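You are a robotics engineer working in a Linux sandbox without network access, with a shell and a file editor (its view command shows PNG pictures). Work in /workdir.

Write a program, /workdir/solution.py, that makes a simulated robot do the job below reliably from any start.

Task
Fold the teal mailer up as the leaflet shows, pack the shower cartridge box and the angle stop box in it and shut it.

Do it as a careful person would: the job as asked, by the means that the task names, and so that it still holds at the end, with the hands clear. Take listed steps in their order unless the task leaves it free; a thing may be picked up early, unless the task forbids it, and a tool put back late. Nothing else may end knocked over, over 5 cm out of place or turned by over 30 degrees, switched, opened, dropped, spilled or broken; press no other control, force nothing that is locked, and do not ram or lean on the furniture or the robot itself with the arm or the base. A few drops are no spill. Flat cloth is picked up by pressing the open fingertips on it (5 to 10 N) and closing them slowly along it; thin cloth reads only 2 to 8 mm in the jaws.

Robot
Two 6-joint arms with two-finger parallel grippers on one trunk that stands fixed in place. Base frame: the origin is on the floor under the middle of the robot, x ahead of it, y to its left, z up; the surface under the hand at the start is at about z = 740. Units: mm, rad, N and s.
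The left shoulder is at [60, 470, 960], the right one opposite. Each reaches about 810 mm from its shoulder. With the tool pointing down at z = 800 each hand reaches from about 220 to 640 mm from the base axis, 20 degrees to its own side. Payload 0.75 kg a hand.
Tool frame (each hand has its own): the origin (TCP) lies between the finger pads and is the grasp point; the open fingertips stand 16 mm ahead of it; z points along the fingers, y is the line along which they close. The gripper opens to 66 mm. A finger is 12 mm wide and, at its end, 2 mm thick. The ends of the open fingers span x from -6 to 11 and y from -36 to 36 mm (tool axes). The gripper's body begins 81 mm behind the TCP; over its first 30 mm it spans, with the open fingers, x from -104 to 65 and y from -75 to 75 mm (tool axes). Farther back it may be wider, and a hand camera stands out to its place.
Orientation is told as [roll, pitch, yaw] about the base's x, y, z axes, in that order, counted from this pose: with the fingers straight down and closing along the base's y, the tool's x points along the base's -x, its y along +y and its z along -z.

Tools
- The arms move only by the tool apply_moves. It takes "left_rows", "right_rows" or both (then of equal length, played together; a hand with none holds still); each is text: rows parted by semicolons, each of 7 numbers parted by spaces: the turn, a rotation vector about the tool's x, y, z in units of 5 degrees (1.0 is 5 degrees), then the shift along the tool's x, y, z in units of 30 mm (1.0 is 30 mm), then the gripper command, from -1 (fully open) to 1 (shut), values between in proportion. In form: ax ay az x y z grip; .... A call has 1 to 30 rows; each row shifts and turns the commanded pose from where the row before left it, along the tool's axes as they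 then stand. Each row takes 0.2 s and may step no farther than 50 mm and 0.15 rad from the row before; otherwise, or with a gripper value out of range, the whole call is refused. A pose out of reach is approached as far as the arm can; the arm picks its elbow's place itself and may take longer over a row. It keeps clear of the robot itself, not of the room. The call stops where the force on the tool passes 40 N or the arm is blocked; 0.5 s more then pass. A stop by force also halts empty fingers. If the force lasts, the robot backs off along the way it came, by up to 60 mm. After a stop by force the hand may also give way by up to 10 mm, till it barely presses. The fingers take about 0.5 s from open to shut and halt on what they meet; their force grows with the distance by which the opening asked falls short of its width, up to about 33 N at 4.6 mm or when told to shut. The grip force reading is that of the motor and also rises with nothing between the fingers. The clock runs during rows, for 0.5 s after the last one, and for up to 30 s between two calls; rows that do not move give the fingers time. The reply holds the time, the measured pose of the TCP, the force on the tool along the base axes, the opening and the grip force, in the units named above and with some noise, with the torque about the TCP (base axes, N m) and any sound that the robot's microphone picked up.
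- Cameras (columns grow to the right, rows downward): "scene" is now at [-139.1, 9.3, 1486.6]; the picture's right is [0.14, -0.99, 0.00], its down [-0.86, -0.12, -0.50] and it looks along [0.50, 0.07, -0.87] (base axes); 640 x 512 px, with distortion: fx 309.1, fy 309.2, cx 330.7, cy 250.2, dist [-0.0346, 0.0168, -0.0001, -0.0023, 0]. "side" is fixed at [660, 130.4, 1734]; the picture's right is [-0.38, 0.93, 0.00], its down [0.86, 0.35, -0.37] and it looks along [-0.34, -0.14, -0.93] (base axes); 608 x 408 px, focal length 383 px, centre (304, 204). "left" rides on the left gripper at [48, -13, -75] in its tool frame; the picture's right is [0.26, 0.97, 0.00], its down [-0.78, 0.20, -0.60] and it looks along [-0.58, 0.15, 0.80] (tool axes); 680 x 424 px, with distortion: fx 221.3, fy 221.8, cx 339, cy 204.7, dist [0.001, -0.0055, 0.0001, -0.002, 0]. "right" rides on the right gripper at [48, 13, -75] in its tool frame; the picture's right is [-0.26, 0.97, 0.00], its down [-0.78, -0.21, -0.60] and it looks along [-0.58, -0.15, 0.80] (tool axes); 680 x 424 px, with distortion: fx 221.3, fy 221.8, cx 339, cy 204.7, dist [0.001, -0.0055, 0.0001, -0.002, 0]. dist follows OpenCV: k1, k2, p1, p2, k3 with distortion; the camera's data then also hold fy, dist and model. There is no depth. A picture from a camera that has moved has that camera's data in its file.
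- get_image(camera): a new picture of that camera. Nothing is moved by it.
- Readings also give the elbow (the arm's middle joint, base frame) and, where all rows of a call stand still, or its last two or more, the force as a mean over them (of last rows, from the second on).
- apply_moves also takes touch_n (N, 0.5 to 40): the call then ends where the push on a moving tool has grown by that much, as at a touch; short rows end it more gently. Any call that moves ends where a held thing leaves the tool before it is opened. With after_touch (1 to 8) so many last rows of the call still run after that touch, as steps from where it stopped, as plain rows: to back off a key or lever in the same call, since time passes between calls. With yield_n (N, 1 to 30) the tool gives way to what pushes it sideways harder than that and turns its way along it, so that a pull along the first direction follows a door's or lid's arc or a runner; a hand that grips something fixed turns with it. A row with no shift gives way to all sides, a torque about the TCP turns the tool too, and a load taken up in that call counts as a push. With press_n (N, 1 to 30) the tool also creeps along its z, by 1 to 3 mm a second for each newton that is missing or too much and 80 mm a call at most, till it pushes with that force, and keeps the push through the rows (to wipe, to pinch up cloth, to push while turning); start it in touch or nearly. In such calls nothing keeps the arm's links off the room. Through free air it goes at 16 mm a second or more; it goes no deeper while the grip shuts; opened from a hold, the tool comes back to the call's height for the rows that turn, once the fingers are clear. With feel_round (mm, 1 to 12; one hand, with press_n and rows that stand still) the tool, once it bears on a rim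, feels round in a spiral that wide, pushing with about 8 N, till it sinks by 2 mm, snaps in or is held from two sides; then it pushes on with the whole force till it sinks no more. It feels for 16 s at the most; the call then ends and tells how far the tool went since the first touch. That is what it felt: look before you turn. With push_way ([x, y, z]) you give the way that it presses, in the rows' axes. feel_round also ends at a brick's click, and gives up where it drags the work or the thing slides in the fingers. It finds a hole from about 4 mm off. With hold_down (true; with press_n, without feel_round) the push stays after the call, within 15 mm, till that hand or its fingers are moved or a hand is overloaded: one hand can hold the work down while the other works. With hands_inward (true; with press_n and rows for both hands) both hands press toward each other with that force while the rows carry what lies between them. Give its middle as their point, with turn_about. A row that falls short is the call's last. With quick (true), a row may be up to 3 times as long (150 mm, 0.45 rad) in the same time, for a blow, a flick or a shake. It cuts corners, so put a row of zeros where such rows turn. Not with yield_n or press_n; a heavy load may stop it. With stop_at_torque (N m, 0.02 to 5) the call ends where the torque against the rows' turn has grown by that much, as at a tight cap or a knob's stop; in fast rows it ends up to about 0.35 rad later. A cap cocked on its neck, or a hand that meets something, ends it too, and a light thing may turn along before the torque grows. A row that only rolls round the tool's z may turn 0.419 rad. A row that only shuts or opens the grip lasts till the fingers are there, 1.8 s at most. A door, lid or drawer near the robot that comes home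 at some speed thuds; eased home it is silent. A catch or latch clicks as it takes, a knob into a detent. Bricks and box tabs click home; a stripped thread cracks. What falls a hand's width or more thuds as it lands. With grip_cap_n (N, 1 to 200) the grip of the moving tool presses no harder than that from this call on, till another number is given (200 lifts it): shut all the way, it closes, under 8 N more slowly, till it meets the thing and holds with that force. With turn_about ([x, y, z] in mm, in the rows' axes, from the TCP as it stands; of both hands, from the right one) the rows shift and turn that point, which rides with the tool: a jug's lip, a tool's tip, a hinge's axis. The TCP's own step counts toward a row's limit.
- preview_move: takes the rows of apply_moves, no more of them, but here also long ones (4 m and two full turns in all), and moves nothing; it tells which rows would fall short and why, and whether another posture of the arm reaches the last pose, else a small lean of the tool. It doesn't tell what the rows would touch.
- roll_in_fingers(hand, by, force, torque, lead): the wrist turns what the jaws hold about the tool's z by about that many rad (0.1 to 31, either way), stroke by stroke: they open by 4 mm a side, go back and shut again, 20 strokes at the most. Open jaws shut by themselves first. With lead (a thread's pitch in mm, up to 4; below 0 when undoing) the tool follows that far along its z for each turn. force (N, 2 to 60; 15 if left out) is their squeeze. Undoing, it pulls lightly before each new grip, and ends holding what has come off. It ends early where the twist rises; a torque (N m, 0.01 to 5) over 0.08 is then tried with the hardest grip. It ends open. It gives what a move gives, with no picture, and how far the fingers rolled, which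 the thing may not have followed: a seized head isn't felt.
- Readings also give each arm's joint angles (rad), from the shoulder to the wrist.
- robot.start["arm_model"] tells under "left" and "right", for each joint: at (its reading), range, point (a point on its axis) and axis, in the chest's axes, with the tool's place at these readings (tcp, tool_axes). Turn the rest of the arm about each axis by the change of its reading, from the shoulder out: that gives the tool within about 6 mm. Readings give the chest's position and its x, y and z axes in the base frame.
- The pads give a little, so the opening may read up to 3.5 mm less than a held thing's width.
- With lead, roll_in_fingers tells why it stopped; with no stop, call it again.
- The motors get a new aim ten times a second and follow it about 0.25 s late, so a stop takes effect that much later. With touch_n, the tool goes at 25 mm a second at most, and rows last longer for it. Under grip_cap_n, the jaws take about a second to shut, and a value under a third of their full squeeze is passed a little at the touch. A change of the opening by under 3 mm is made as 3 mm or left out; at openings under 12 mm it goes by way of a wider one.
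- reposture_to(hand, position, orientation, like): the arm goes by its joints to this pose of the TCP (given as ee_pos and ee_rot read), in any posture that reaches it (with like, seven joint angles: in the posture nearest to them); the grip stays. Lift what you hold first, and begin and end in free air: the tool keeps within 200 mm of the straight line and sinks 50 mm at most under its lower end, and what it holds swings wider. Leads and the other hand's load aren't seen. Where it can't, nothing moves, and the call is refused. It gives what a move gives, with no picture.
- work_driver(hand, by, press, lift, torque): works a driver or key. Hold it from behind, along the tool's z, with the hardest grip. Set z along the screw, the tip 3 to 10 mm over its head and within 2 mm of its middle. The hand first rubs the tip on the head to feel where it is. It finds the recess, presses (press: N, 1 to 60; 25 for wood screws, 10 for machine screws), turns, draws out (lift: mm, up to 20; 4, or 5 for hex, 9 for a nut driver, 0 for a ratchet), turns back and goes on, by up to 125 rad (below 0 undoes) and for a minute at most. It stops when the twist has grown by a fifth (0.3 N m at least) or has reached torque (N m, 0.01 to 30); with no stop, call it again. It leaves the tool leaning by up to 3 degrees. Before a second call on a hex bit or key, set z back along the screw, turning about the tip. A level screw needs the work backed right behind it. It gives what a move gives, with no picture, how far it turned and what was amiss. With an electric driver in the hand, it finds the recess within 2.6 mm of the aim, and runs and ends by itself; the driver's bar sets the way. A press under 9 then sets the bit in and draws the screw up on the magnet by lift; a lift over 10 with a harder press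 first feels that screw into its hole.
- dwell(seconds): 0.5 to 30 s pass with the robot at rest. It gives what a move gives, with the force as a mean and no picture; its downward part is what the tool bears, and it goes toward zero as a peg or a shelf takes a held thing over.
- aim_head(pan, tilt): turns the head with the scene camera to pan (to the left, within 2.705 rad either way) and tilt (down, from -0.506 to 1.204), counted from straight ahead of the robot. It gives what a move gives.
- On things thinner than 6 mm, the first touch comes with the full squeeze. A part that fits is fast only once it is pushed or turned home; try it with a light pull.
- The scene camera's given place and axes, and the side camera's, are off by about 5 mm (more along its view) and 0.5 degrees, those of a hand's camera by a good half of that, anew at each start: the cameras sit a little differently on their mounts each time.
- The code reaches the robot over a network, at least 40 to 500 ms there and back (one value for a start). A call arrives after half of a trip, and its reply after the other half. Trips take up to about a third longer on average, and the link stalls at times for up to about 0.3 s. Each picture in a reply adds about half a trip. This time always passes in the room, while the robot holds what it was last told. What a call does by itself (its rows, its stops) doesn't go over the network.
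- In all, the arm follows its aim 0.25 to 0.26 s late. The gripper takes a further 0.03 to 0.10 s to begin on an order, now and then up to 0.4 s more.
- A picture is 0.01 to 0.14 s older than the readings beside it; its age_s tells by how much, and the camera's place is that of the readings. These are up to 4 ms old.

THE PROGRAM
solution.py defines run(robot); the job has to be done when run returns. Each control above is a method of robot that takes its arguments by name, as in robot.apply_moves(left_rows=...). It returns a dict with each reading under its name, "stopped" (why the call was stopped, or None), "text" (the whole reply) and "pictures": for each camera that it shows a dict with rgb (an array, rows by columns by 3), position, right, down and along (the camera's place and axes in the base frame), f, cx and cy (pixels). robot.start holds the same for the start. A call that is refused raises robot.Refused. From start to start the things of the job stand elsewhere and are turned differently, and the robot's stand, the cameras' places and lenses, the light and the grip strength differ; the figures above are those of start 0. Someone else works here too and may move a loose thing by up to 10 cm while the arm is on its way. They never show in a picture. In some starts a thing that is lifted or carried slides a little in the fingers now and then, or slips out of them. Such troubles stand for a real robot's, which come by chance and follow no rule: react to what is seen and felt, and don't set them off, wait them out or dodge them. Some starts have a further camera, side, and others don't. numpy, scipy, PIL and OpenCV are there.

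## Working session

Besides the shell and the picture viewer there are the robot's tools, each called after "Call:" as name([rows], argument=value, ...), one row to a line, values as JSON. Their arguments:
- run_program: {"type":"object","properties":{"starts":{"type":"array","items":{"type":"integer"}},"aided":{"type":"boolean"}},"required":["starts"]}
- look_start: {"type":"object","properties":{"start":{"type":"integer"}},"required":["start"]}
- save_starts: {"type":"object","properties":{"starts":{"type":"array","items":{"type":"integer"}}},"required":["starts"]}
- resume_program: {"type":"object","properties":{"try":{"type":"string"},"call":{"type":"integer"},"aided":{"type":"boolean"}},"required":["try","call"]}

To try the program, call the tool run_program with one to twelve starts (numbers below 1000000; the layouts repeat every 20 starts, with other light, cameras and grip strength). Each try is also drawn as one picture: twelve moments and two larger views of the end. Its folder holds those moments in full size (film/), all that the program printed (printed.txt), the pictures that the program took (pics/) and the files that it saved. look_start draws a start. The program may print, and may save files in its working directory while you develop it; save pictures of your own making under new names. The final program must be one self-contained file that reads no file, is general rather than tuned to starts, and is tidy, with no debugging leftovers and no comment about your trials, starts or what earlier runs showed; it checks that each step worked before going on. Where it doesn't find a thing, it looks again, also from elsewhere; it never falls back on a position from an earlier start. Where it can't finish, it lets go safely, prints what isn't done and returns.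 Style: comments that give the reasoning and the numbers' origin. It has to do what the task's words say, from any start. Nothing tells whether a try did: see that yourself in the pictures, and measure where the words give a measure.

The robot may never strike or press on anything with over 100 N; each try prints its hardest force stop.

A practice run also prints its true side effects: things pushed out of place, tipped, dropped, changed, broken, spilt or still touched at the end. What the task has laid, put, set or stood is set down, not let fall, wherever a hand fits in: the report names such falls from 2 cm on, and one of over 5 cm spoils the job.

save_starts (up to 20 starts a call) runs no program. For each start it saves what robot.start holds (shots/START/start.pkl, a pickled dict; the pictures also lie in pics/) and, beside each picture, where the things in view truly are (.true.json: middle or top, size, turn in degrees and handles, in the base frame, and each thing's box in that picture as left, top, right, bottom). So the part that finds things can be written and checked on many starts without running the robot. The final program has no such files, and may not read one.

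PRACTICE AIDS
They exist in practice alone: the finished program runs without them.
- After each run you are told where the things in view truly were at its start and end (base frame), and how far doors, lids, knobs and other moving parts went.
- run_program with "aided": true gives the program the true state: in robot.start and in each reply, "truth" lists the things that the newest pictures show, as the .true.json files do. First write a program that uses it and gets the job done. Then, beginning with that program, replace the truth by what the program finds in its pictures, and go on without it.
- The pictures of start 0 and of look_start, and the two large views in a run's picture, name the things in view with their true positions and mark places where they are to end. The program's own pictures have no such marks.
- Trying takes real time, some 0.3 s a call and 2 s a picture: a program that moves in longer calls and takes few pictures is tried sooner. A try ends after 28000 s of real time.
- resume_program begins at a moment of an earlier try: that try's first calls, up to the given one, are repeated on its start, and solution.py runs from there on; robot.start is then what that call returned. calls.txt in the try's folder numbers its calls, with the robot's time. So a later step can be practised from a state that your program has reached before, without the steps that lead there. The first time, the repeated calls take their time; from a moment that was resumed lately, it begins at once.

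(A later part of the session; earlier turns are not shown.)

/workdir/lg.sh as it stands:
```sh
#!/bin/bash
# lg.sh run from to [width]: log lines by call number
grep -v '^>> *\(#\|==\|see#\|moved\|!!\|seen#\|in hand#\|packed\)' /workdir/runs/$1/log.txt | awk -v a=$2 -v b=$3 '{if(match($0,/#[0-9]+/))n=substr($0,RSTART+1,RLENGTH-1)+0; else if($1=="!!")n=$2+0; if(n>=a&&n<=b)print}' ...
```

```bash
cd /workdir && cat tools.py | head -60; cat /tmp/lv.py; cat sheet.py
```

```text
import json,glob,pickle,numpy as np
def truth(s):
    out={}
    for f in glob.glob(f'/workdir/shots/{s}/pics/*.true.json'):
        for t in json.load(open(f))['things']: out[t['name']]=t
    return out
import cv2
def start(s): return pickle.load(open(f'/workdir/shots/{s}/start.pkl','rb'))
def ray(c,uv):
    uv=np.array(uv,float).reshape(-1,1,2)
    K=np.array([[c['f'],0,c['cx']],[0,c.get('fy',c['f']),c['cy']],[0,0,1]])
    n=cv2.undistortPoints(uv,K,np.array(c.get('dist',[0]*5),float)).reshape(-1,2)
    d=n[:,:1]*np.array(c['right'])+n[:,1:]*np.array(c['down'])+np.array(c['along'])
    return d/np.linalg.norm(d,axis=1,keepdims=True)
def onz(c,uv,z=740):
    d=ray(c,uv); p=np.array(c['position'])
    return p+d*((z-p[2])/d[:,2:])
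def proj(c,P):
    P=np.array(P,float).reshape(-1,3)-np.array(c['position'])
    Q=np.c_[P@np.array(c['right']),P@np.array(c['down']),P@np.array(c['along'])]
    K=np.array([[c['f'],0,c['cx']],[0,c.get('fy',c['f']),c['cy']],[0,0,1]])
    return cv2.projectPoints(Q,np.zeros(3),np.zeros(3),K,np.array(c.get('dist',[0]*5),float))[0].reshape(-1,2)
def tri(cs,uvs):
    A=np.zeros((3,3));b=np.zeros(3)
    for c,uv in zip(cs,uvs):
        d=ray(c,uv)[0];M=np.eye(3)-np.outer(d,d);A+=M;b+=M@np.array(c['position'])
    return np.linalg.solve(A,b)
def top(c,rgb=None,z=742,x=(100,850),y=(-550,550),s=1.0):
    rgb=c['rgb'] if rgb is None else rgb
    X,Y=np.meshgrid(np.arange(x[1],x[0],-s),np.arange(y[1],y[0],-s),indexing='ij')
    uv=proj(c,np.c_[X.ravel(),Y.ravel(),np.full(X.size,z)]).reshape(X.shape+(2,)).astype(np.float32)
    return cv2.remap(rgb,uv[...,0],uv[...,1],cv2.INTER_CUBIC)
def snaps(run):
    f=open(sorted(glob.glob(f"/workdir/runs/{run}*/state.pkl"),key=len)[0],'rb');o={}
    while True:
        try: d=pickle.load(f)
        except EOFError: return o
        o[d['n']]=d
def scat(panels,cols,w=330,h=200,fn='/workdir/pics/s.png'):
    rows=(len(panels)+cols-1)//cols;im=np.full((rows*h,cols*w,3),255,np.uint8)
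    for k,(t,x,y) in enumerate(panels):
        x,y=np.array(x,float),np.array(y,float);ox,oy=(k%cols)*w,(k//cols)*h
        x0,x1,y0,y1=x.min(),x.max()+1e-9,y.min(),y.max()+1e-9
        f=lambda a,b:(int(ox+10+(a-x0)/(x1-x0)*(w-20)),int(oy+h-10-(b-y0)/(y1-y0)*(h-35)))
        cv2.rectangle(im,f(x0,y0),f(x1,y1),(180,180,180))
        if x0<0<x1: cv2.line(im,f(0,y0),f(0,y1),(180,180,180))
        if y0<0<y1: cv2.line(im,f(x0,0),f(x1,0),(180,180,180))
        for a,b in zip(x,y): cv2.circle(im,f(a,b),2,(200,0,0),-1)
        cv2.putText(im,f'{t} x{x0:.3g}..{x1:.3g} y{y0:.3g}..{y1:.3g}',(ox+5,oy+15),0,.38,(0,0,0))
    cv2.imwrite(fn,im)
from PIL import Image
def load(fn):
    fn=fn.replace('.png','').replace('.json','')
    c=json.load(open(fn+'.json'));c['rgb']=np.array(Image.open(fn+'.png').convert('RGB'));return c
import sys,pickle,cv2,glob,numpy as np
def lv(f):
    d=pickle.load(open(f,'rb'));d['rgb']=cv2.imdecode(d['rgb'],1);return d
if __name__=='__main__':
    run=sys.argv[1];sc=float(sys.argv[2]);cols=int(sys.argv[3]);ims=[]
    for n in sys.argv[4:]:
        f=glob.glob(f'/workdir/runs/{run}/v{int(n):03d}_*.pkl')[0];im=lv(f)['rgb'][...,::-1]
        if 'scene' in f: im=cv2.resize(im[170:340,200:473],(680,424),interpolation=cv2.INTER_CUBIC)
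        else: im=im[::-1,::-1]
        im=cv2.resize(im,None,fx=sc,fy=sc,interpolation=cv2.INTER_AREA);cv2.putText(im,f.split('/')[-1][:-4],(3,12),0,.45,(0,255,255));ims.append(im)
    while len(ims)%cols: ims.append(ims[0]*0)
    cv2.imwrite('/workdir/pics/s.png',np.vstack([np.hstack(ims[i:i+cols]) for i in range(0,len(ims),cols)]))
#!/usr/bin/env python3
"""sheet.py out cols scale files...   (hand pictures are turned upright)"""
import sys
from PIL import Image,ImageDraw
cols=int(sys.argv[1]);sc=float(sys.argv[2]);fs=sys.argv[3:]
ims=[]
for f in fs:
    crop=None
    if '@' in f: f,c=f.split('@');crop=tuple(map(int,c.split(',')))
    im=Image.open(f).convert('RGB')
    if f.endswith(('_left.png','_right.png')): im=im.rotate(180)
    if crop: im=im.crop(crop)
    im=im.resize((int(im.width*sc),int(im.height*sc)),Image.BICUBIC)
    ImageDraw.Draw(im).text((3,3),f.split('/')[-1],fill=(255,255,0));ims.append(im)
w=max(i.width for i in ims);h=max(i.height for i in ims)
W=Image.new('RGB',(w*cols,h*((len(ims)+cols-1)//cols)))
for k,i in enumerate(ims): W.paste(i,(w*(k%cols),h*(k//cols)))
W.save('/workdir/pics/s.png')
```

```bash
cd /workdir && ./lg.sh 057_start201 118 186 190; echo; ./lg.sh 057_start210 121 204 190
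```

```text
#130 pinch w56.1/56.6 F17 | 10:front=10 M=(354 -7 741 y-90 t0) w-0 20:front=20 w-1 30:front=28 w-5 40:front=8 M=(355 -7 742 y-90 t0) w-13 M=(356 -6 742 y-90 t0)
 see#136 slr 532 0.99 d(0.0 0.2 0.6)
== #136 lifting the front wall: front=8 (356 -6 742 y-90 t0)
 moved 149 teal mailer [364.0, -6.0, 742.0] [362.0, -6.0, 787.0] -91.0 -91.0
#149 pinch w56.6/55.3 F18 | 18:front=19 M=(355 -6 741 y-90 t0) w1 29:front=30 w1 39:front=34 M=(359 -6 741 y-90 t0) w-6 50:front=43 w-5 60:front=53 w-4 front=22 M=(362 -6 787 y-91 t11)
 moved 150 teal mailer [362.0, -6.0, 787.0] [351.0, 12.0, 742.0] -91.0 -83.0
 see#155 slr 531 0.98 d(0.3 -0.1 0.6)
== #155 lifting the front wall: front=22 or=1 ber=1 rr=1 (351 12 742 y-83 t0)
#161 push 56 r[35.8 -80.5 31.1] e[0.8 -0.1 -2.2] F[3 -8 -1] w40.0 l[-51.4 22.2 1.5] e[-1.4 2.2 -1.5] F[2 4 12] front=47 or=0 M=(356 12 741 y-80 t0)
#162 push 94 r[34.2 -51.4 41.9] e[-0.8 -1.5 -1.1] F[6 -9 3] w40.0 l[-51.7 22.5 1.7] e[-1.7 2.5 -1.3] F[3 6 11] front=74 rr=0 M=(364 12 741 y-75 t0)
#163 push 133 r[32.5 -33.3 29.3] e[-2.5 -9. -3.6] F[8 -10 6] w40.3 l[-52.2 22.5 1.6] e[-2.2 2.5 -1.4] F[1 2 13] front=96 M=(365 12 741 y-75 t0)
#164 held r[32.2 -29.7 28.8] e[-2.8 -5.4 -4.1] F[1 -6 4] w40.0 front=103 M=(365 13 741 y-75 t0)
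#166 front front=60 M=(366 13 741 y-74 t0)
 see#170 slr 597 0.98 d(-0.2 -0.0 -0.2)
== #170 raising the front wall: front=60 (366 13 741 y-74 t0)
#177 push 83 r[35.3 -58.5 41.3] e[0.3 0. -1.1] F[4 -8 1] w39.3 l[-50.3 19.9 1.4] e[-0.3 -0.1 -1.6] F[1 3 15] front=86 M=(365 12 741 y-74 t0)
#178 push 108 r[35.2 -40.2 40.] e[0.2 0. -1.5] F[3 -10 3] w39.8 l[-50.3 19.9 1.4] e[-0.3 -0.1 -1.6] F[2 3 14] front=111 M=(365 13 741 y-74 t0)
#179 push 133 r[35.2 -25.2 30.9] e[0.2 -0.9 -1.9] F[6 -10 6] w39.9 l[-50.4 19.8 1.4] e[-0.4 -0.2 -1.6] F[-1 1 14] fer=-1 front=135 fel=-1
#180 held r[35.2 -23.8 29.6] e[0.2 0.5 -3.3] F[1 -6 5] w39.9 fer=-7 front=138 fel=-7
#182 front fer=-1 front=82 fel=-1 M=(366 13 741 y-74 t0)
 see#186 slr 648 0.97 d(-0.2 0.3 -0.1)
== #186 raising the front wall: fer=-1 front=82 fel=-1 (366 13 741 y-74 t0)
>> lifting the back wall: the right hand cannot reach [384. -35. 842.]

#134 pinch w55.5/56.5 F17 | 11:front=10 M=(356 5 741 y-91 t0) w-1 20:front=0 M=(355 5 742 y-91 t0) w-8 30:M=(355 4 742 y-91 t0) w-12 
 see#140 slr 542 0.99 d(-1.4 -5.3 -0.3)
== #140 lifting the front wall: M=(355 4 M=(355 4 742 y-91 t0)
#154 pinch w56.4/56.4 F16 | 11:front=10 M=(353 4 741 y-91 t0) w-0 21:front=19 M=(354 4 741 y-91 t0) w-0 30:front=3 M=(353 4 742 y-91 t0) w-11 
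 see#160 slr 547 0.99 d(-1.5 -5.4 -0.4)
== #160 lifting the front wall: front=3 (353 4 742 y-91 t0)
#177 pinch w55.8/56.1 F15 | 13:front=12 M=(352 4 741 y-91 t0) w-1 23:front=22 w-0 32:front=31 w-1 41:front=37 M=(353 4 741 y-91 t0) w-6 51:front=45 w-6 60:front=54 M=(353 5 741 y-92 t0) w-5 
 see#183 slr 554 0.99 d(-1.4 -5.4 0.1)
== #183 lifting the front wall: front=24 (356 6 742 y-92 t0)
#191 push 57 r[36. -80.8 33.2] e[1. -1.2 -0.7] F[1 -6 -2] w40.0 l[-51.8 21.5 3.] e[-1.8 1.5 -0.] F[0 3 15] front=53 M=(356 6 741 y-91 t0)
#192 push 95 r[35.5 -49. 42.5] e[0.5 0.5 -0.5] F[5 -9 3] w40.0 l[-51.7 21.5 2.9] e[-1.7 1.5 -0.1] F[-3 2 16] front=93 M=(357 6 741 y-91 t0)
#193 push 133 r[35.2 -23.5 32.] e[0.2 0.8 -0.9] F[5 -5 5] w39.4 l[-51.7 21.5 2.9] e[-1.7 1.5 -0.1] F[-1 1 15] front=133
#194 held r[35.3 -21.7 30.6] e[0.3 2.6 -2.3] F[1 -3 4] w39.4 front=135 fer=-2 fel=-2
 moved 196 teal mailer [357.0, 6.0, 741.0] [355.0, 7.0, 801.0] -91.0 -91.0
#196 front front=80 fer=-1 fel=-1 rr=1 or=1 ol=-6 rl=-1 M=(355 7 801 y-91 t9)
 moved 197 teal mailer [355.0, 7.0, 801.0] [332.0, 144.0, 847.0] -91.0 -156.0
 see#200 slr 29 0.04 d(21.5 -144.5 63.9) front=30/80 fer=84/-1 ber=78/1 or=80/1 wr=71/0 ol=36/-1 back=75/-0
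 see#200 slr 12 0.02 d(133.2 -76.3 -132.2) front=66/80 fel=36/-1 ol=47/-1 back=29/-0 bel=42/0 wl=54/0
 moved 201 teal mailer [333.0, 145.0, 847.0] [327.0, 153.0, 742.0] -156.0 -165.0
 see#204 slr 71 0.10 d(24.8 -150.4 72.8) front=5/77 fer=51/-1 ber=60/1 rr=78/1 or=84/0 wr=18/0 ol=7/-0 back=67/-0 lid=99/-0
 see#204 slr 467 0.97 d(0.2 -5.8 -0.4)
== #204 raising the front wall: front=77 fer=-1 fel=-1 ber=1 rr=1 or=0 ol=0 rl=0 (327 153 742 y-165 t0)
>> lifting the back wall: the left hand cannot reach [403. 93. 813.]
```

```bash
cd /workdir && for d in runs/05[0-7]_*; do grep -v '^>>' $d/log.txt 2>/dev/null | grep -E 'M=\([-0-9]+ [-0-9]+ (7[5-9]|8)[0-9]+' | grep -v '^==' | sed 's/  */ /g; s/\[ /[/g; s/ \]/]/g' | awk -v d=$d '{print substr(d,6), $1,$2,$3, substr($0,index($0,"M=("),30)}' | head -4; done
```

```text
052_start1 #172 swung r[53.1 M=(384 0 786 y-89 t58)
052_start1 #176 back started M=(361 -1 762 y-89 t23)
052_start14 #165 swung r[52.8 M=(378 -3 786 y-89 t59)
052_start14 #189 back back=80 M=(349 99 786 y-91 t15)
052_start7 #173 swung r[52.9 M=(385 -2 786 y-88 t59)
052_start7 #198 back ir=1 M=(330 93 785 y-103 t14)
055_start0 #128 swung r[53.1 M=(376 5 785 y-92 t57)
055_start11 #139 swung r[51.6 M=(393 9 787 y-86 t62)
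055_start17 #160 swung r[50.2 M=(379 0 785 y-91 t56)
055_start3 #150 swung r[49.4 M=(396 -1 787 y-88 t61)
055_start3 #176 swung r[51.3 M=(407 0 791 y-89 t73)
055_start8 #118 swung r[49.8 M=(403 6 787 y-87 t61)
057_start200 #182 swung r[52.1 M=(388 8 786 y-90 t60)
057_start201 #149 pinch w56.6/55.3 M=(355 -6 741 y-90 t0) w1 29:f
057_start202 #202 swung r[50.3 M=(380 2 785 y-89 t57)
057_start203 #185 swung r[50.2 M=(390 1 786 y-88 t59)
057_start203 #206 swung r[52.3 M=(397 2 790 y-90 t69)
057_start204 #184 swung r[52.9 M=(392 5 785 y-88 t57)
057_start207 #262 swung r[51.8 M=(387 2 785 y-88 t58)
057_start208 #140 swung r[52. M=(392 5 786 y-89 t58)
057_start210 #196 front front=80 M=(355 7 801 y-91 t9)
057_start211 #175 swung r[51.1 M=(389 3 785 y-89 t58)
057_start213 #257 swung r[51.7 M=(383 4 785 y-89 t57)
057_start214 #205 swung r[52.3 M=(390 4 786 y-90 t59)
057_start216 #196 swung r[48.9 M=(397 -3 786 y-89 t58)
```

```bash
cd /workdir && ./lg.sh 057_start207 366 400 210
```

```text
 see#367 slr 624 0.91 d(-0.3 3.4 -0.3)
== #367 raising the right outer wall: rr=1 ir=14 or=53 front=77 (356 10 741 y-90 t0)
#372 on ears l[-92.8 2.1 50.7] e[-1.6 -1. -2.1] F[-3 -2 13] bel=84 front=78 fel=88
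#373 ears held l[-92.6 2.4 49.9] e[-1.4 0.1 -1.7] F[-1 -1 14] w57.3 lid=0 back=75 front=81
#374 ears held l[-92.4 1.7 49.] e[-1.2 0.1 -1.2] F[-2 0 13] w49.0 back=80 front=84 fel=87
#375 ears held l[-92.4 0.4 47.8] e[-1.2 -0.4 -1.1] F[-1 -1 14] w39.8 bel=83 back=87 front=88
#376 ears held l[-92.3 0.6 45.9] e[-1.1 0.6 -1.8] F[-1 -1 15] w30.6 bel=82 ol=1 back=93 front=93 fel=86
 moved 379 teal mailer [356.0, 10.0, 741.0] [372.0, 36.0, 741.0] -90.0 -93.0
#379 roll [90. 12.4 21.5] r[131.7 -12.9 72.4] e[23. 10.1 -2.] F[27 -11 16] w61.4 l[-110.2 20.2 45.] e[-19. 20.1 -2.7] F[-14 2 13] w30.6 wl=7 bel=84 wr=2 rr=8 ir=26 or=56 front=88 fel=90 M=(372 36 741 y-93 t0)
 moved 380 teal mailer [372.0, 36.0, 741.0] [360.0, 30.0, 741.0] -93.0 -96.0
#380 roll [90 90 25] r[69.1 -22.4 47.3] e[-8. 0.6 8.9] F[3 -4 12] w36.6 l[-102.5 11.8 45.] e[-11.3 11.7 -2.7] F[-4 3 12] w30.6 wr=-1 ber=89 rr=68 ir=51 or=75 back=92 front=86 fel=88 M=(360 30 741 y-96 t0)
#381 roll [90 97 50] r[65.9 -22.6 46.] e[-16. 0.4 17.9] F[-1 -3 14] w28.5 l[-102.4 11.9 45.] e[-11.2 11.8 -2.7] F[-4 3 12] w30.4 rr=27 ir=104 or=82 fer=88
#382 low r[65.7 -21.6 27.5] e[-12.4 1.4 10.8] F[-2 0 7] w35.4 wl=4 bel=82 rr=32 ir=112 or=86 fer=89 fel=81 M=(357 24 741 y-95 t0)
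#383 shut r[69.3 -21.1 27.9] e[-17.7 1.9 16.9] F[-10 3 8] w22.1 wl=1 bel=81 ber=90 lid=-18 rr=18 ir=135 or=90 back=91 fel=78 M=(356 23 741 y-95 t0)
#384 shut r[71. -20.9 27.9] e[-16. 2.1 16.9] F[-8 1 8] w18.4 rr=22 ir=136 fer=90 M=(356 23 741 y-94 t0)
!! 385 apply_moves stopped in row 3 (right hand): the held thing left the tool; the comma 
#386 level r[84.4 -20.4 21.9] e[-5.6 2.6 10.9] F[-6 2 1] w8.7 bel=78 lid=-4 ol=0 rr=60 ir=120 fel=71 M=(352 15 741 y-91 t0)
#387 seat r[84.9 -20.5 15.1] e[-5.1 2.5 6.1] F[-5 0 8] w9.0 bel=77 rr=61 ir=119 M=(352 14 741 y-91 t0)
#388 seat r[85.5 -21.5 9.5] e[-4.5 1.5 2.5] F[-7 1 9] w9.2 rr=62 ir=118 fel=70
#389 seat r[85.7 -21.8 7.3] e[-4.3 1.2 2.3] F[-7 2 8] w9.0 
#390 seat r[85.6 -21.6 6.8] e[-4.4 1.4 2.8] F[-7 2 8] w9.0 rr=63 ir=117
#391 soft r[87.8 -23.1 3.8] e[-2.2 -0.1 -0.2] F[-2 -1 10] w9.2 bel=76 M=(350 12 741 y-90 t0)
#392 open r[88.7 -20.1 7.4] e[-1.3 2.9 3.4] F[-3 1 -3] w16.3 bel=77 rr=60 ir=116 fel=69 M=(351 11 742 y-90 t0)
#393 open r[89.6 -19.4 8.] e[-0.4 3.6 4.] F[-3 0 -2] w50.4 bel=76 ber=89 rr=53 ir=104 or=88 fer=89
 see#399 slr 472 0.78 d(0.5 2.8 -0.6) bel=77/73 ber=67/88 lid=-1/-4 rr=49/37 ir=90/74 back=76/92 fer=72/87 front=81/86 fel=89/71
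== #399 rolling the right inner wall in: wl=0 bel=73 wr=4 lid=-4 ol=1 rr=37 ir=74 or=54 back=92 front=86 fel=71 (351 7 741 y-89 t0)
```

```bash
cd /workdir && for s in 202 203 216 204; do echo == $s; grep '^==' runs/057_start$s/log.txt | tail -n +9 | cut -c4-170 | tail -14; done
```

```text
== 202
#268 folding the left ears in: bel=84 fel=89 wr=1 (348 2 742 y-93 t0)
#282 lifting the edge of the right side: ir=10 front=76 (351 9 741 y-94 t0)
#305 raising the right outer wall: rr=1 or=55 ir=12 front=72 back=71 (351 9 741 y-94 t0)
#335 rolling the right inner wall in: fer=89 rr=77 or=90 ir=102 front=87 ol=1 fel=84 ber=90 wl=8 back=82 wr=5 (351 17 741 y-100 t0)
#352 lifting the edge of the left side: il=12 fel=89 (352 12 741 y-100 t0)
#375 raising the left outer wall: il=14 rl=1 front=85 ol=51 ber=89 (353 13 741 y-100 t0)
#402 rolling the left inner wall in: il=93 rl=86 front=88 ol=89 bel=89 back=88 (354 8 741 y-100 t0)
#432 packing the shower cartridge box:  (347 9 741 y-100 t0)
#462 packing the angle stop box: rr=78 ir=101 (345 5 741 y-100 t0)
#485 folding the right wing: ir=102 il=85 rl=94 wl=5 lid=-1 tuck=-6 wr=91 (343 8 741 y-101 t0)
#509 folding the left wing: rr=95 ir=84 front=89 ol=90 wl=82 back=89 lid=23 tuck=-17 wr=90 (383 -1 741 y-92 t0)
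#515 folding the tuck flap:  (383 -1 741 y-92 t0)
#521 folding the tuck flap:  (383 -1 741 y-92 t0)
#527 folding the tuck flap:  (383 -1 741 y-92 t0)
== 203
#275 folding the left ears in: wr=1 back=72 fel=88 bel=86 (358 3 742 y-89 t0)
#290 lifting the edge of the right side: front=77 ir=12 (358 9 742 y-89 t0)
#314 raising the right outer wall: bel=85 or=54 rr=1 ir=14 (359 9 741 y-89 t0)
#344 rolling the right inner wall in: wr=-1 front=86 back=87 ber=89 fel=81 wl=10 ol=1 fer=89 bel=82 or=90 rr=81 ir=98 (358 17 741 y-96 t0)
#361 lifting the edge of the left side: fel=88 il=10 (358 12 741 y-95 t0)
#384 raising the left outer wall: front=88 back=88 ol=51 rl=9 bel=86 il=2 (361 9 741 y-97 t0)
#414 rolling the left inner wall in: front=89 back=89 fel=89 wl=12 ol=90 rl=82 bel=89 il=97 (362 7 741 y-97 t0)
#445 packing the shower cartridge box: back=90 (357 8 741 y-97 t0)
#475 packing the angle stop box:  (355 6 741 y-96 t0)
#496 folding the right wing: tuck=-6 wr=91 lid=-2 front=90 back=89 wl=8 rl=95 il=84 (354 9 742 y-98 t0)
#519 folding the left wing: tuck=-5 wr=92 lid=29 back=90 wl=4 rr=95 ir=84 (424 -33 742 y-97 t0)
#531 folding the tuck flap:  (424 -33 742 y-97 t0)
#543 folding the tuck flap:  (424 -33 742 y-97 t0)
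#555 folding the tuck flap:  (424 -33 742 y-97 t0)
== 216
#189 raising the front wall: front=78 (369 -5 742 y-90 t0)
#208 lifting the back wall: or=1 back=23 (369 -4 742 y-90 t0)
#220 raising the back wall: wr=2 back=77 lid=1 (359 -6 742 y-94 t0)
#241 folding the right ears in: fer=88 ber=88 wr=1 front=73 back=70 (359 -6 742 y-94 t0)
#264 folding the left ears in: front=72 back=69 bel=83 fel=86 (359 -6 742 y-94 t0)
#279 lifting the edge of the right side: ir=9 fer=89 (362 3 741 y-94 t0)
#302 raising the right outer wall: ir=12 rr=1 or=55 fer=88 front=71 (362 3 741 y-94 t0)
#330 rolling the right inner wall in: rr=36 or=57 fer=89 ber=89 front=64 back=64 wl=20 bel=79 ol=0 (384 39 741 y-105 t0)
#362 rolling the right inner wall in: ir=96 rr=83 or=90 front=88 back=89 wl=21 bel=82 ol=1 (386 43 741 y-105 t0)
#379 lifting the edge of the left side: il=4 (385 41 742 y-106 t0)
#394 lifting the edge of the left side: il=12 ol=1 (385 36 741 y-106 t0)
#416 raising the left outer wall: wl=20 (386 36 741 y-106 t0)
#437 raising the left outer wall: ol=0 (384 30 741 y-105 t0)
#459 raising the left outer wall: il=9 rl=-2 (384 30 741 y-105 t0)
== 204
#197 lifting the back wall: or=1 back=22 (364 6 742 y-89 t0)
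#209 raising the back wall: ber=-1 wr=2 back=80 lid=1 bel=-1 (360 5 742 y-91 t0)
#231 folding the right ears in: ber=88 back=75 fer=87 front=76 (360 5 742 y-91 t0)
#253 folding the left ears in: wr=1 back=74 fel=89 bel=86 (360 5 742 y-91 t0)
#268 lifting the edge of the right side: ir=9 front=79 (360 12 741 y-90 t0)
#289 raising the right outer wall: or=53 rr=1 ir=12 front=78 (360 12 741 y-90 t0)
#319 rolling the right inner wall in: ber=87 rr=13 back=80 ir=59 front=71 wl=2 bel=81 (390 40 741 y-95 t0)
#350 rolling the right inner wall in: ber=88 wr=3 back=91 ir=80 lid=1 front=82 fel=86 ol=1 (389 37 741 y-95 t0)
#382 rolling the right inner wall in: back=90 fel=84 bel=82 (389 36 741 y-95 t0)
```

```bash
cd /workdir && ./lg.sh 057_start203 476 519 200; echo; ./lg.sh 057_start202 486 509 200;  ./lg.sh 057_start203 318 330 230
```

```text
#481 steady l[-83.2 -4.1 50.2] e[0.8 0.9 -3.8] F[2 4 15] w57.2 lid=-2 back=89 wl=5 ol=89 rl=95 il=84 M=(356 7 741 y-97 t0)
#484 gripped r[111.3 55.3 119.9] e[-1.7 1.3 -0.1] F[1 1 6] w1.8 wr=-2 lid=-1 wl=4 ol=90
#485 twist 48 r[101.5 30.6 121.2] e[-1.3 0.4 0.8] F[6 -2 -1] w1.8 wr=47 wl=2 M=(355 7 742 y-97 t0)
#486 twist 103 r[73.4 23.4 121.4] e[-1.5 0.4 0.9] F[7 -2 -1] w1.8 wr=103
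#487 twist 159 r[53.2 42.2 121.3] e[0.1 0.1 1.1] F[14 -6 1] w2.9 tuck=-17 wr=152 lid=-5 back=88 fel=90 wl=8 bel=90 M=(353 9 742 y-99 t0)
#489 back r[79. 22. 121.4] e[-2.4 -0.2 0.9] F[-3 0 0] w1.8 tuck=-6 wr=91 lid=-2 front=90 fel=89 wl=7 bel=89 M=(354 9 741 y-98 t0)
#490 free back=89
 see#496 slr 412 0.75 d(-4.6 -0.5 -0.6) tuck=0/-6 wl=12/8 rl=90/95 il=90/84 rr=89/81 ir=89/98
== #496 folding the right wing: tuck=-6 wr=91 lid=-2 front=90 back=89 wl=8 rl=95 il=84 (354 9 742 y-98 t0)
 moved 498 teal mailer [354.0, 9.0, 742.0] [392.0, 2.0, 742.0] -98.0 -83.0
 moved 498 shower cartridge box [363.0, 38.0, 760.0] [420.0, 34.0, 760.0] 80.0 97.0
 moved 498 angle stop box [350.0, -36.0, 759.0] [404.0, -42.0, 759.0] -6.0 3.0
#500 steady r[87.3 -2.4 49.7] e[3.3 2.6 -4.3] F[-3 0 14] w56.2 lid=32 back=90 wl=1 or=89 rr=90 ir=90 M=(393 2 742 y-82 t0)
#503 gripped l[-112.4 48.8 119.1] e[-0. 0.3 -1.1] F[-1 -1 1] rr=95 ir=84
#504 twist 57 l[-99. 30.2 121.2] e[-0.1 1.4 0.2] F[-1 -2 -1] or=90
 moved 505 teal mailer [393.0, 2.0, 742.0] [406.0, -4.0, 744.0] -82.0 -89.0
 moved 505 shower cartridge box [421.0, 34.0, 760.0] [437.0, 24.0, 764.0] 98.0 91.0
#505 twist 108 l[-91.1 38.5 125.4] e[-18.6 13.2 4.3] F[-15 -7 6] tuck=-12 ber=90 wl=19 fer=90 ir=85 M=(406 -4 744 y-89 t2)
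 moved 506 teal mailer [406.0, -4.0, 744.0] [424.0, -33.0, 742.0] -89.0 -97.0
 moved 506 shower cartridge box [437.0, 24.0, 764.0] [458.0, -9.0, 760.0] 91.0 83.0
 moved 506 angle stop box [413.0, -50.0, 760.0] [424.0, -78.0, 759.0] -3.0 -11.0
#506 twist 159 l[-55.6 45.9 121.4] e[-2.6 2.2 1.] F[-8 -7 1] tuck=-5 wr=92 lid=28 ber=89 wl=4 fer=89 ir=84 M=(424 -33 742 y-97 t0)
#508 back l[-79.4 25.1 121.] e[2. 1.3 -0.2] F[5 5 -1] M=(424 -33 741 y-97 t0)
#509 free lid=29
 see#515 slr 38 0.09 d(-76.9 42.5 -2.9) tuck=19/-5 wr=5/92 lid=7/29 wl=-1/4 rl=90/95 il=90/84 rr=89/95 ir=89/84
 see#515 slr 207 0.50 d(-5.0 -0.1 179.6) tuck=0/-5 lid=36/29 wl=72/4 rl=90/95 il=90/84 rr=89/95 ir=90/84
 see#519 slr 22 0.05 d(-75.8 41.7 -2.0) tuck=90/-5 lid=90/29 wl=91/4 rl=90/95 il=90/84 rr=89/95 ir=89/84
 see#519 slr 236 0.61 d(-4.6 -0.1 179.3) tuck=0/-5 lid=86/29 wl=91/4 rl=90/95 il=90/84 rr=89/95 ir=90/84
== #519 folding the left wing: tuck=-5 wr=92 lid=29 back=90 wl=4 rr=95 ir=84 (424 -33 742 y-97 t0)
>> folding the tuck flap: the right hand cannot reach [436. 55. 864.]

!! 491 apply_moves heard: click
#491 steady r[87.6 -4.5 50.9] e[3.6 0.5 -3.1] F[-3 1 17] w56.4 rr=92 or=89 ir=87 front=89 wl=2 back=89 lid=31 wr=90 M=(390 -3 742 y-96 t0)
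#497 gripped l[-112.9 55.4 120.4] e[0. 1.2 0.4] F[0 2 0] w4.2 rr=95 ir=84 ol=90 wl=8 M=(390 -3 741 y-96 t0)
#498 twist 52 l[-102.7 32.8 119.3] e[-1.5 0.7 -2.1] F[4 7 -2] w2.6 or=90 wl=47 M=(385 -1 742 y-93 t0)
#499 twist 105 l[-77.4 25.3 118.7] e[-3.6 -1.2 -3.] F[-6 -6 0] w1.8 wl=94 lid=17 M=(383 0 741 y-92 t0)
#500 twist 159 l[-57.6 50.6 125.8] e[-4.5 5.3 5.3] F[-8 -7 5] w2.3 wl=143 lid=11 tuck=-33
#502 back l[-84.3 26.1 119.7] e[-2.9 0.6 -2.1] F[4 5 0] w1.8 wl=82 lid=16 tuck=-17 M=(383 -1 741 y-92 t0)
#503 free lid=23
 see#509 slr 110 0.18 d(-30.6 6.4 -6.7) rr=89/95 ir=89/84 il=90/85 rl=90/94 wl=33/82 lid=-3/23 tuck=32/-17 wr=2/90
 see#509 slr 66 0.73 d(-684.1 675.2 2.2) rr=89/95 ir=89/84 il=90/85 rl=90/94 wl=91/82 lid=-3/23 tuck=-0/-17
== #509 folding the left wing: rr=95 ir=84 front=89 ol=90 wl=82 back=89 lid=23 tuck=-17 wr=90 (383 -1 741 y-92 t0)
>> folding the tuck flap: the right hand cannot reach [-306. 584. 864.]
#318 ears held l[-92. 2.2 49.2] e[-1.2 0.6 -2.4] F[-1 -2 13] w56.5 lid=0 front=79 back=75 fel=87
#319 ears held l[-91.4 1. 47.4] e[-0.6 -0.1 -2.8] F[-1 0 12] w46.8 front=83 back=82 fel=89 bel=87 M=(359 9 741 y-89 t0)
#320 ears held l[-91.6 0.4 46.5] e[-0.8 -0.2 -2.5] F[-1 1 14] w40.0 front=86 back=87 fel=88
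#321 ears held l[-91.6 0.2 45.] e[-0.8 0.1 -2.7] F[0 1 12] w31.3 front=90 back=93 fel=87 ol=1 bel=85
 moved 326 teal mailer [359.0, 9.0, 741.0] [376.0, 33.0, 741.0] -89.0 -92.0
#326 roll [90. 12.6 20.9] r[134.6 -12.2 70.7] e[25.7 10.8 -3.9] F[29 -11 16] w63.0 l[-108.5 21. 44.] e[-17.7 21. -3.6] F[-15 1 15] w32.0 wr=2 front=86 fel=92 wl=7 bel=87 or=58 rr=7 ir=23 M=(376 33 741 y-92 t0)
#327 roll [90 90 25] r[71.2 -20.4 43.] e[-5.8 2.6 4.6] F[0 -1 6] w45.4 l[-99.6 9.6 43.3] e[-8.8 9.6 -4.3] F[0 3 12] w31.0 wr=-1 front=82 back=87 ber=90 fel=98 wl=20 bel=86 or=90 rr=80 ir=49 M=(366 31 742 y-98 t0)
#328 roll [90 97 50] r[72.1 -23.4 33.6] e[-9.8 -0.4 5.4] F[-1 -3 4] w25.9 l[-95.7 5.2 43.4] e[-5. 5.1 -4.3] F[0 4 12] w31.0 front=83 back=84 ber=89 fel=95 wl=10 ol=2 fer=89 or=89 rr=85 ir=81 M=(362 26 741 y-97 t0)
#329 low r[71.4 -22.1 19.6] e[-6.6 0.9 2.8] F[2 -3 3] w33.8 lid=1 back=83 ol=1
#330 shut r[77.1 -22.6 18.1] e[-9.9 0.4 7.1] F[-8 2 1] w10.4 front=85 ber=90 fel=83 fer=90 bel=82 or=90 rr=72 ir=108 M=(359 20 741 y-96 t0)
```

```bash
cd /workdir && grep '^==' runs/057_start208/log.txt | tail -9 | cut -c4-170; ./lg.sh 057_start208 436 520 200 | grep -v 'moved.*box\|twist\|gripped\|back \|free' | head -70
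```

```text
#402 packing the angle stop box:  (355 0 741 y-91 t0)
#423 folding the right wing: rl=95 ol=90 il=84 wr=91 back=89 wl=-1 tuck=-7 (354 1 742 y-92 t0)
#442 folding the left wing: rr=95 ir=84 wr=92 wl=90 (354 -1 742 y-91 t0)
#465 folding the tuck flap: rr=94 ir=85 tuck=50 (357 -1 741 y-92 t0)
#487 creasing the lid: rr=95 ir=84 back=91 lid=44 (343 -4 742 y-84 t0)
#517 leading the tuck flap in: lid=64 tuck=103 (344 -3 741 y-84 t0)
#541 pressing the lid shut: back=92 front=91 lid=53 tuck=48 (345 -4 741 y-84 t0)
#562 pressing the lid shut: rr=94 ir=85 back=91 lid=54 tuck=40 (346 -5 741 y-84 t0)
#583 pressing the lid shut: rr=95 ir=84 back=90 lid=55 tuck=19 (346 -6 742 y-84 t0)
 see#442 slr 414 0.79 d(-6.5 0.6 0.7) rr=89/95 ir=90/84 rl=90/95 il=90/84 wr=96/92 tuck=1/-7
== #442 folding the left wing: rr=95 ir=84 wr=92 wl=90 (354 -1 742 y-91 t0)
#445 steady r[91.9 -5.4 52.6] e[1.9 -0.4 -1.4] F[-1 1 17] w56.1 
 see#461 slr 332 0.60 d(-6.3 0.4 0.4) rr=89/94 ir=90/85 rl=90/95 il=90/84 wr=96/92 tuck=109/50
 see#461 slr 330 0.60 d(-6.3 0.4 0.4) rr=89/94 ir=90/85 rl=90/95 il=90/84 wr=96/92 tuck=109/50
 see#465 slr 392 0.77 d(-7.2 3.1 0.7) rr=89/94 ir=90/85 rl=90/95 il=90/84 wr=95/92
== #465 folding the tuck flap: rr=94 ir=85 tuck=50 (357 -1 741 y-92 t0)
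#468 steady r[88.2 -6.4 53.6] e[-1.8 -1.4 -0.4] F[-2 0 22] w56.1 rr=95 ir=84 M=(357 -1 742 y-92 t0)
#473 lid 20 l[-26.6 31.6 132.2] e[-2.6 3.7 -0.4] F[6 10 0] or=89 wr=93 back=92 lid=13 M=(354 -1 742 y-91 t0)
#474 lid 43 l[-26.4 14.3 131.] e[-2.4 15.7 14.1] F[5 9 7] or=90 rr=96 wr=94 back=91 lid=15 M=(344 -3 741 y-84 t0)
#475 lid 62 l[-24.6 -20. 96.4] e[-0.6 0.2 1.7] F[0 1 5] or=89 wr=109 lid=51 M=(343 -3 741 y-84 t0)
#476 lid 82 l[-22.4 -26.5 80.4] e[1.6 3.8 13.] F[-4 -1 18] rr=95 wr=112 lid=66 M=(343 -4 741 y-84 t0)
#479 insisted l[-21.2 -25.4 79.5] e[2.8 4.9 12.1] F[-3 -1 22] wr=114
#482 off wr=97 lid=44
 see#487 slr 227 0.45 d(-5.0 2.0 -2.5) rr=89/95 ir=90/84 rl=90/95 il=90/84 wr=95/92
 see#487 slr 305 0.66 d(-8.5 3.3 0.4) rr=89/95 ir=90/84 rl=90/95 il=90/84 wr=95/92
== #487 creasing the lid: rr=95 ir=84 back=91 lid=44 (343 -4 742 y-84 t0)
#493 steady r[91.5 -3.3 54.] e[1.5 1.7 -0.] F[1 1 21] w56.1 ber=90 fer=90 lid=45 M=(344 -3 741 y-84 t0)
#496 steer [52. 55.7] l[-26.4 -24.3 97.1] e[-2.1 -1.4 -3.1] F[6 5 -1] w62.0 fer=89 lid=55 tuck=51
#499 steer [52 80] l[-24.7 -24.1 94.3] e[-0.4 -3.5 -0.8] F[7 2 0] w55.5 ber=89 lid=56 tuck=65
#502 steer [52 100] l[-24.8 -16.5 93.7] e[-0.5 0.7 1.6] F[4 0 1] w46.5 lid=57 tuck=91
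#504 steer [54 121] l[-25.1 -13.1 90.5] e[-0.7 0.9 2.4] F[4 -3 2] w37.8 lid=59 tuck=114
#506 steer [61 121] l[-24.7 -16.1 80.8] e[-0.4 1.8 1.1] F[4 -3 1] w37.8 lid=66 tuck=117
#509 steer [66 121] l[-24.6 -19.8 72.8] e[-0.3 0.2 -0.8] F[1 -5 3] w37.5 lid=71 tuck=114
#510 steer [72 119] l[-24.8 -21.9 66.] e[-0.5 0.3 0.1] F[1 -3 4] w37.5 lid=76 tuck=113
#512 off ber=90 lid=64 tuck=103
 see#517 slr 350 0.75 d(-7.7 2.7 0.6) rr=89/95 ir=90/84 rl=90/95 il=90/84 wr=95/92
== #517 leading the tuck flap in: lid=64 tuck=103 (344 -3 741 y-84 t0)
```

```bash
cd /workdir && ./lg.sh 057_start208 518 545 200 | head -14; grep '^==' runs/057_start213/log.txt | tail -9 | cut -c4-170; ./lg.sh 057_start213 575 640 200 | grep -v 'moved.*box\|twist\|gripped\|back \|free' | head -40
```

```text
#522 steady r[90.1 -5.4 53.8] e[0.1 -0.4 -0.2] F[0 0 24] w56.1 ir=85 wr=93 back=90 front=89 lid=45 tuck=66
#527 lid 72 l[-25.6 -26.7 77.4] e[-1.6 0.2 -3.6] F[2 0 4] ir=84 wr=94 lid=73
#528 lid 79 l[-25.6 -29.3 67.1] e[-1.6 0.4 -4.1] F[1 1 5] wr=105 lid=80
#529 lid 85 l[-26. -30.5 60.8] e[-2. 0.7 -1.9] F[0 1 8] wr=92 front=90 lid=85 tuck=54
#530 lid 91 l[-25.9 -30.4 58.5] e[-1.9 1.4 4.5] F[-7 -1 18] front=91 lid=86 tuck=42
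#533 insisted l[-25.7 -30.3 57.9] e[-1.7 1.5 3.9] F[-11 -3 21] front=92 lid=87 tuck=39
#536 off or=89 back=92 tuck=34 M=(345 -4 741 y-84 t0)
 see#541 slr 315 0.72 d(-8.4 2.4 1.2) rr=89/95 ir=90/84 rl=90/95 il=90/84 wr=95/92 lid=56/53 tuck=45/48
== #541 pressing the lid shut: back=92 front=91 lid=53 tuck=48 (345 -4 741 y-84 t0)
#544 steady r[91.8 -6.6 53.6] e[1.8 -1.6 -0.4] F[0 -2 23] w55.8 ber=90 rr=94 ir=85 back=91 fer=90
#490 packing the shower cartridge box:  (342 3 741 y-99 t0)
#523 packing the angle stop box:  (340 -1 741 y-99 t0)
#544 folding the right wing: tuck=-7 wl=5 wr=90 ol=90 rl=95 il=84 (337 2 742 y-98 t0)
#563 folding the left wing: wl=88 wr=91 rr=95 ir=84 front=90 (336 -1 741 y-96 t0)
#585 folding the tuck flap: tuck=42 lid=1 back=91 rr=94 ir=85 (357 -2 741 y-96 t0)
#606 creasing the lid: lid=46 ir=86 (357 -1 741 y-96 t0)
#645 leading the tuck flap in: tuck=48 lid=50 rr=93 (372 0 741 y-102 t0)
#684 leading the tuck flap in:  (389 2 741 y-109 t0)
#726 leading the tuck flap in: ir=87 (409 0 741 y-115 t0)
 moved 576 teal mailer [351.0, -3.0, 742.0] [363.0, -5.0, 743.0] -97.0 -97.0
 see#585 slr 387 0.72 d(-0.8 -2.9 -0.8) lid=4/1 wl=93/88 wr=94/91 rl=90/95 il=89/84 rr=89/94 ir=89/85
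== #585 folding the tuck flap: tuck=42 lid=1 back=91 rr=94 ir=85 (357 -2 741 y-96 t0)
#588 steady r[92.7 -6.2 49.8] e[2.7 -1.2 -4.2] F[2 -2 20] w55.9 
#592 lid 23 l[-24.7 23.1 127.2] e[-0.7 -1. -4.1] F[5 9 -1] lid=21 back=92 ber=90 fer=90 M=(357 -1 741 y-96 t0)
#593 lid 44 l[-25.2 -3.7 113.4] e[-1.2 -0.4 -1.8] F[5 7 1] lid=42 fer=89
#594 lid 63 l[-25.2 -20.4 92.4] e[-1.2 0.4 -1.2] F[1 5 2] lid=61
#595 lid 82 l[-25.3 -29.2 65.9] e[-1.3 1. -1.6] F[1 2 3] lid=81
#598 insisted l[-23.7 -30.8 68.1] e[0.3 -0.6 0.6] F[-1 -1 0] lid=80
#601 off lid=46 back=91
 see#606 slr 358 0.62 d(-1.7 -4.6 -1.2) wl=94/88 rl=90/95 il=89/84 rr=89/94 ir=89/86
== #606 creasing the lid: lid=46 ir=86 (357 -1 741 y-96 t0)
#610 steady r[89.8 -4.7 51.4] e[-0.2 0.3 -2.6] F[-2 0 19] w56.0 or=89 M=(357 -1 742 y-96 t0)
#613 steer [52. 46.7] l[-26.5 -25. 97.2] e[-2.1 -1.8 -5.1] F[6 7 -1] w63.1 tuck=43 lid=56 M=(358 -1 741 y-96 t0)
#616 steer [52 80] l[-26.9 -19.8 92.7] e[-2.6 0.8 -2.4] F[5 4 0] w53.8 tuck=48 lid=63
#619 insisted l[-25.6 -18.7 95.] e[-1.3 1.8 -0.2] F[-3 -4 1] w53.6 lid=62
#620 steer [52 100] l[-23.7 -14.5 95.] e[0.7 2.7 3.] F[5 4 -1] w48.1 lid=66
#623 insisted l[-23.5 -15.7 93.4] e[0.8 1.5 1.3] F[-1 -2 2] w47.9 lid=67
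#624 steer [54 121] l[-20.3 -18.2 91.8] e[4. -4.2 3.8] F[4 1 1] w38.4 lid=70 M=(360 -1 741 y-97 t0)
#627 insisted l[-25.3 -12.3 87.7] e[-1. 1.7 -0.3] F[-3 -6 2] w38.2 lid=73 M=(366 0 741 y-101 t0)
#628 steer [61 121] l[-28. -13.2 81.5] e[-3.7 4.6 1.8] F[5 3 0] w37.8 lid=78 or=90 rr=93 M=(368 0 741 y-102 t0)
#631 insisted l[-26.3 -14.3 79.4] e[-2. 3.5 -0.4] F[-3 -1 1] w37.6 M=(370 0 741 y-102 t0)
#632 steer [66 121] l[-26.1 -18. 75.7] e[-1.8 1.9 2.1] F[4 3 -1] w37.8 lid=80
#635 steer [72 119] l[-25.8 -21.5 67.3] e[-1.5 0.7 1.4] F[3 2 0] w37.6 lid=84 M=(371 -1 741 y-102 t0)
#638 insisted l[-26.3 -22.1 66.] e[-2. 0.1 0.] F[-3 -3 3] w37.8 M=(371 -1 741 y-103 t0)
#640 off lid=50
```

```bash
cd /workdir && ./lg.sh 057_start211 500 600 200 | grep -v 'moved.*box\|twist\|gripped\|back \|free' | head -50
```

```text
 see#506 slr 451 0.84 d(-2.5 -0.2 -0.7) rl=89/95 il=89/84 ir=90/84 rr=89/95 wr=95/91
== #506 folding the tuck flap: lid=1 tuck=50 (356 -2 742 y-96 t0)
#511 steady r[90.8 -5.1 54.7] e[0.8 -0.1 0.7] F[3 -2 22] w56.2 lid=0 fer=90 ber=90 M=(356 -2 741 y-96 t0)
#518 lid 20 l[-23.3 27.7 130.4] e[0.7 0.4 -2.] F[3 8 0] back=92 lid=18 M=(356 -2 742 y-96 t0)
#519 lid 43 l[-23.3 -0.9 115.7] e[0.7 0.9 -0.9] F[5 7 0] lid=39 M=(355 -2 741 y-96 t0)
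#520 lid 62 l[-22.6 -20.4 92.7] e[1.4 -0. -1.7] F[2 6 1] lid=61
#521 lid 82 l[-22. -30.1 67.3] e[2. 0.2 -0.] F[2 2 3] lid=80 fer=89
#522 insisted l[-23. -31. 66.8] e[1. -0.6 -0.5] F[4 3 0] lid=81
#525 off back=91 lid=48
 see#530 slr 367 0.70 d(-3.1 -0.0 -0.4) rl=89/95 il=89/84 ir=90/84 rr=89/95 wr=95/91
== #530 creasing the lid: back=91 lid=48 (355 -2 741 y-96 t0)
#534 steady r[90.9 -4. 54.1] e[0.9 1. 0.1] F[1 0 24] w56.0 fer=90 ir=85 rr=94 ber=90
#540 steer [52. 55.9] l[-24. -26. 95.] e[0.3 -2.8 -4.9] F[5 6 0] w61.8 lid=57
#543 steer [52 80] l[-23.5 -23.2 94.6] e[0.8 -2.3 -0.3] F[5 2 -1] w53.6 lid=56 tuck=68
#546 steer [52 100] l[-23.9 -16.3 93.] e[0.4 1.2 1.2] F[3 0 1] w46.6 lid=58 tuck=92
#548 steer [54 121] l[-23.5 -13.5 91.9] e[0.8 0.8 4.1] F[3 -1 1] w38.2 lid=59 tuck=112
#550 steer [61 121] l[-23.4 -17.3 80.7] e[0.9 0.8 1.2] F[4 -1 2] w38.0 lid=67 tuck=115 M=(356 -2 741 y-96 t0)
#552 steer [66 121] l[-23.4 -19.8 74.9] e[0.9 0.4 1.6] F[5 -1 0] w37.9 lid=72 tuck=114
#554 steer [72 119] l[-23.4 -22.4 67.1] e[0.9 0. 1.5] F[3 -3 3] w37.8 lid=77
#557 off back=89 lid=72 tuck=100
 see#562 slr 366 0.80 d(-1.9 -0.1 -0.5) rl=89/95 il=89/84 tuck=105/100 ir=90/85 rr=89/94 wr=95/91
== #562 leading the tuck flap in: back=89 lid=72 tuck=100 ir=85 rr=94 (356 -2 741 y-96 t0)
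#567 steady r[92.3 -5.6 52.9] e[2.3 -0.6 -1.1] F[2 -3 24] w56.0 fer=90 ber=90
#572 lid 76 l[-24.1 -29. 74.5] e[-0.1 -0.2 -0.9] F[0 1 4] lid=77 front=89 tuck=99
#573 lid 82 l[-24.6 -31.9 64.4] e[-0.6 -1.4 -3.2] F[0 2 3] lid=83 tuck=96
#574 lid 86 l[-25. -33.7 55.1] e[-1. -2.2 -5.7] F[1 1 4] lid=89 tuck=90
#575 lid 91 l[-25.2 -33.6 51.5] e[-1.2 -1.8 -2.4] F[-4 -2 9] lid=92 tuck=88
#578 insisted l[-24.4 -32.3 52.1] e[-0.4 -0.5 -1.8] F[-2 -2 -2] 
#581 off back=91 lid=91
 see#586 slr 350 0.79 d(-2.0 0.3 -0.4) rl=89/95 il=89/84 tuck=105/88 ir=89/85 rr=89/94 wr=95/91
== #586 pressing the lid shut: back=91 lid=91 front=89 tuck=88 (356 -2 741 y-96 t0)
>> END 587 bel=89 rl=95 ol=90 il=84 wl=91 fel=89 back=91 lid=91 front=89 tuck=88 fer=89 or=90 ir=85 rr=94 ber=89 wr=91 M=(356 -2 741 y-96 t0)
```

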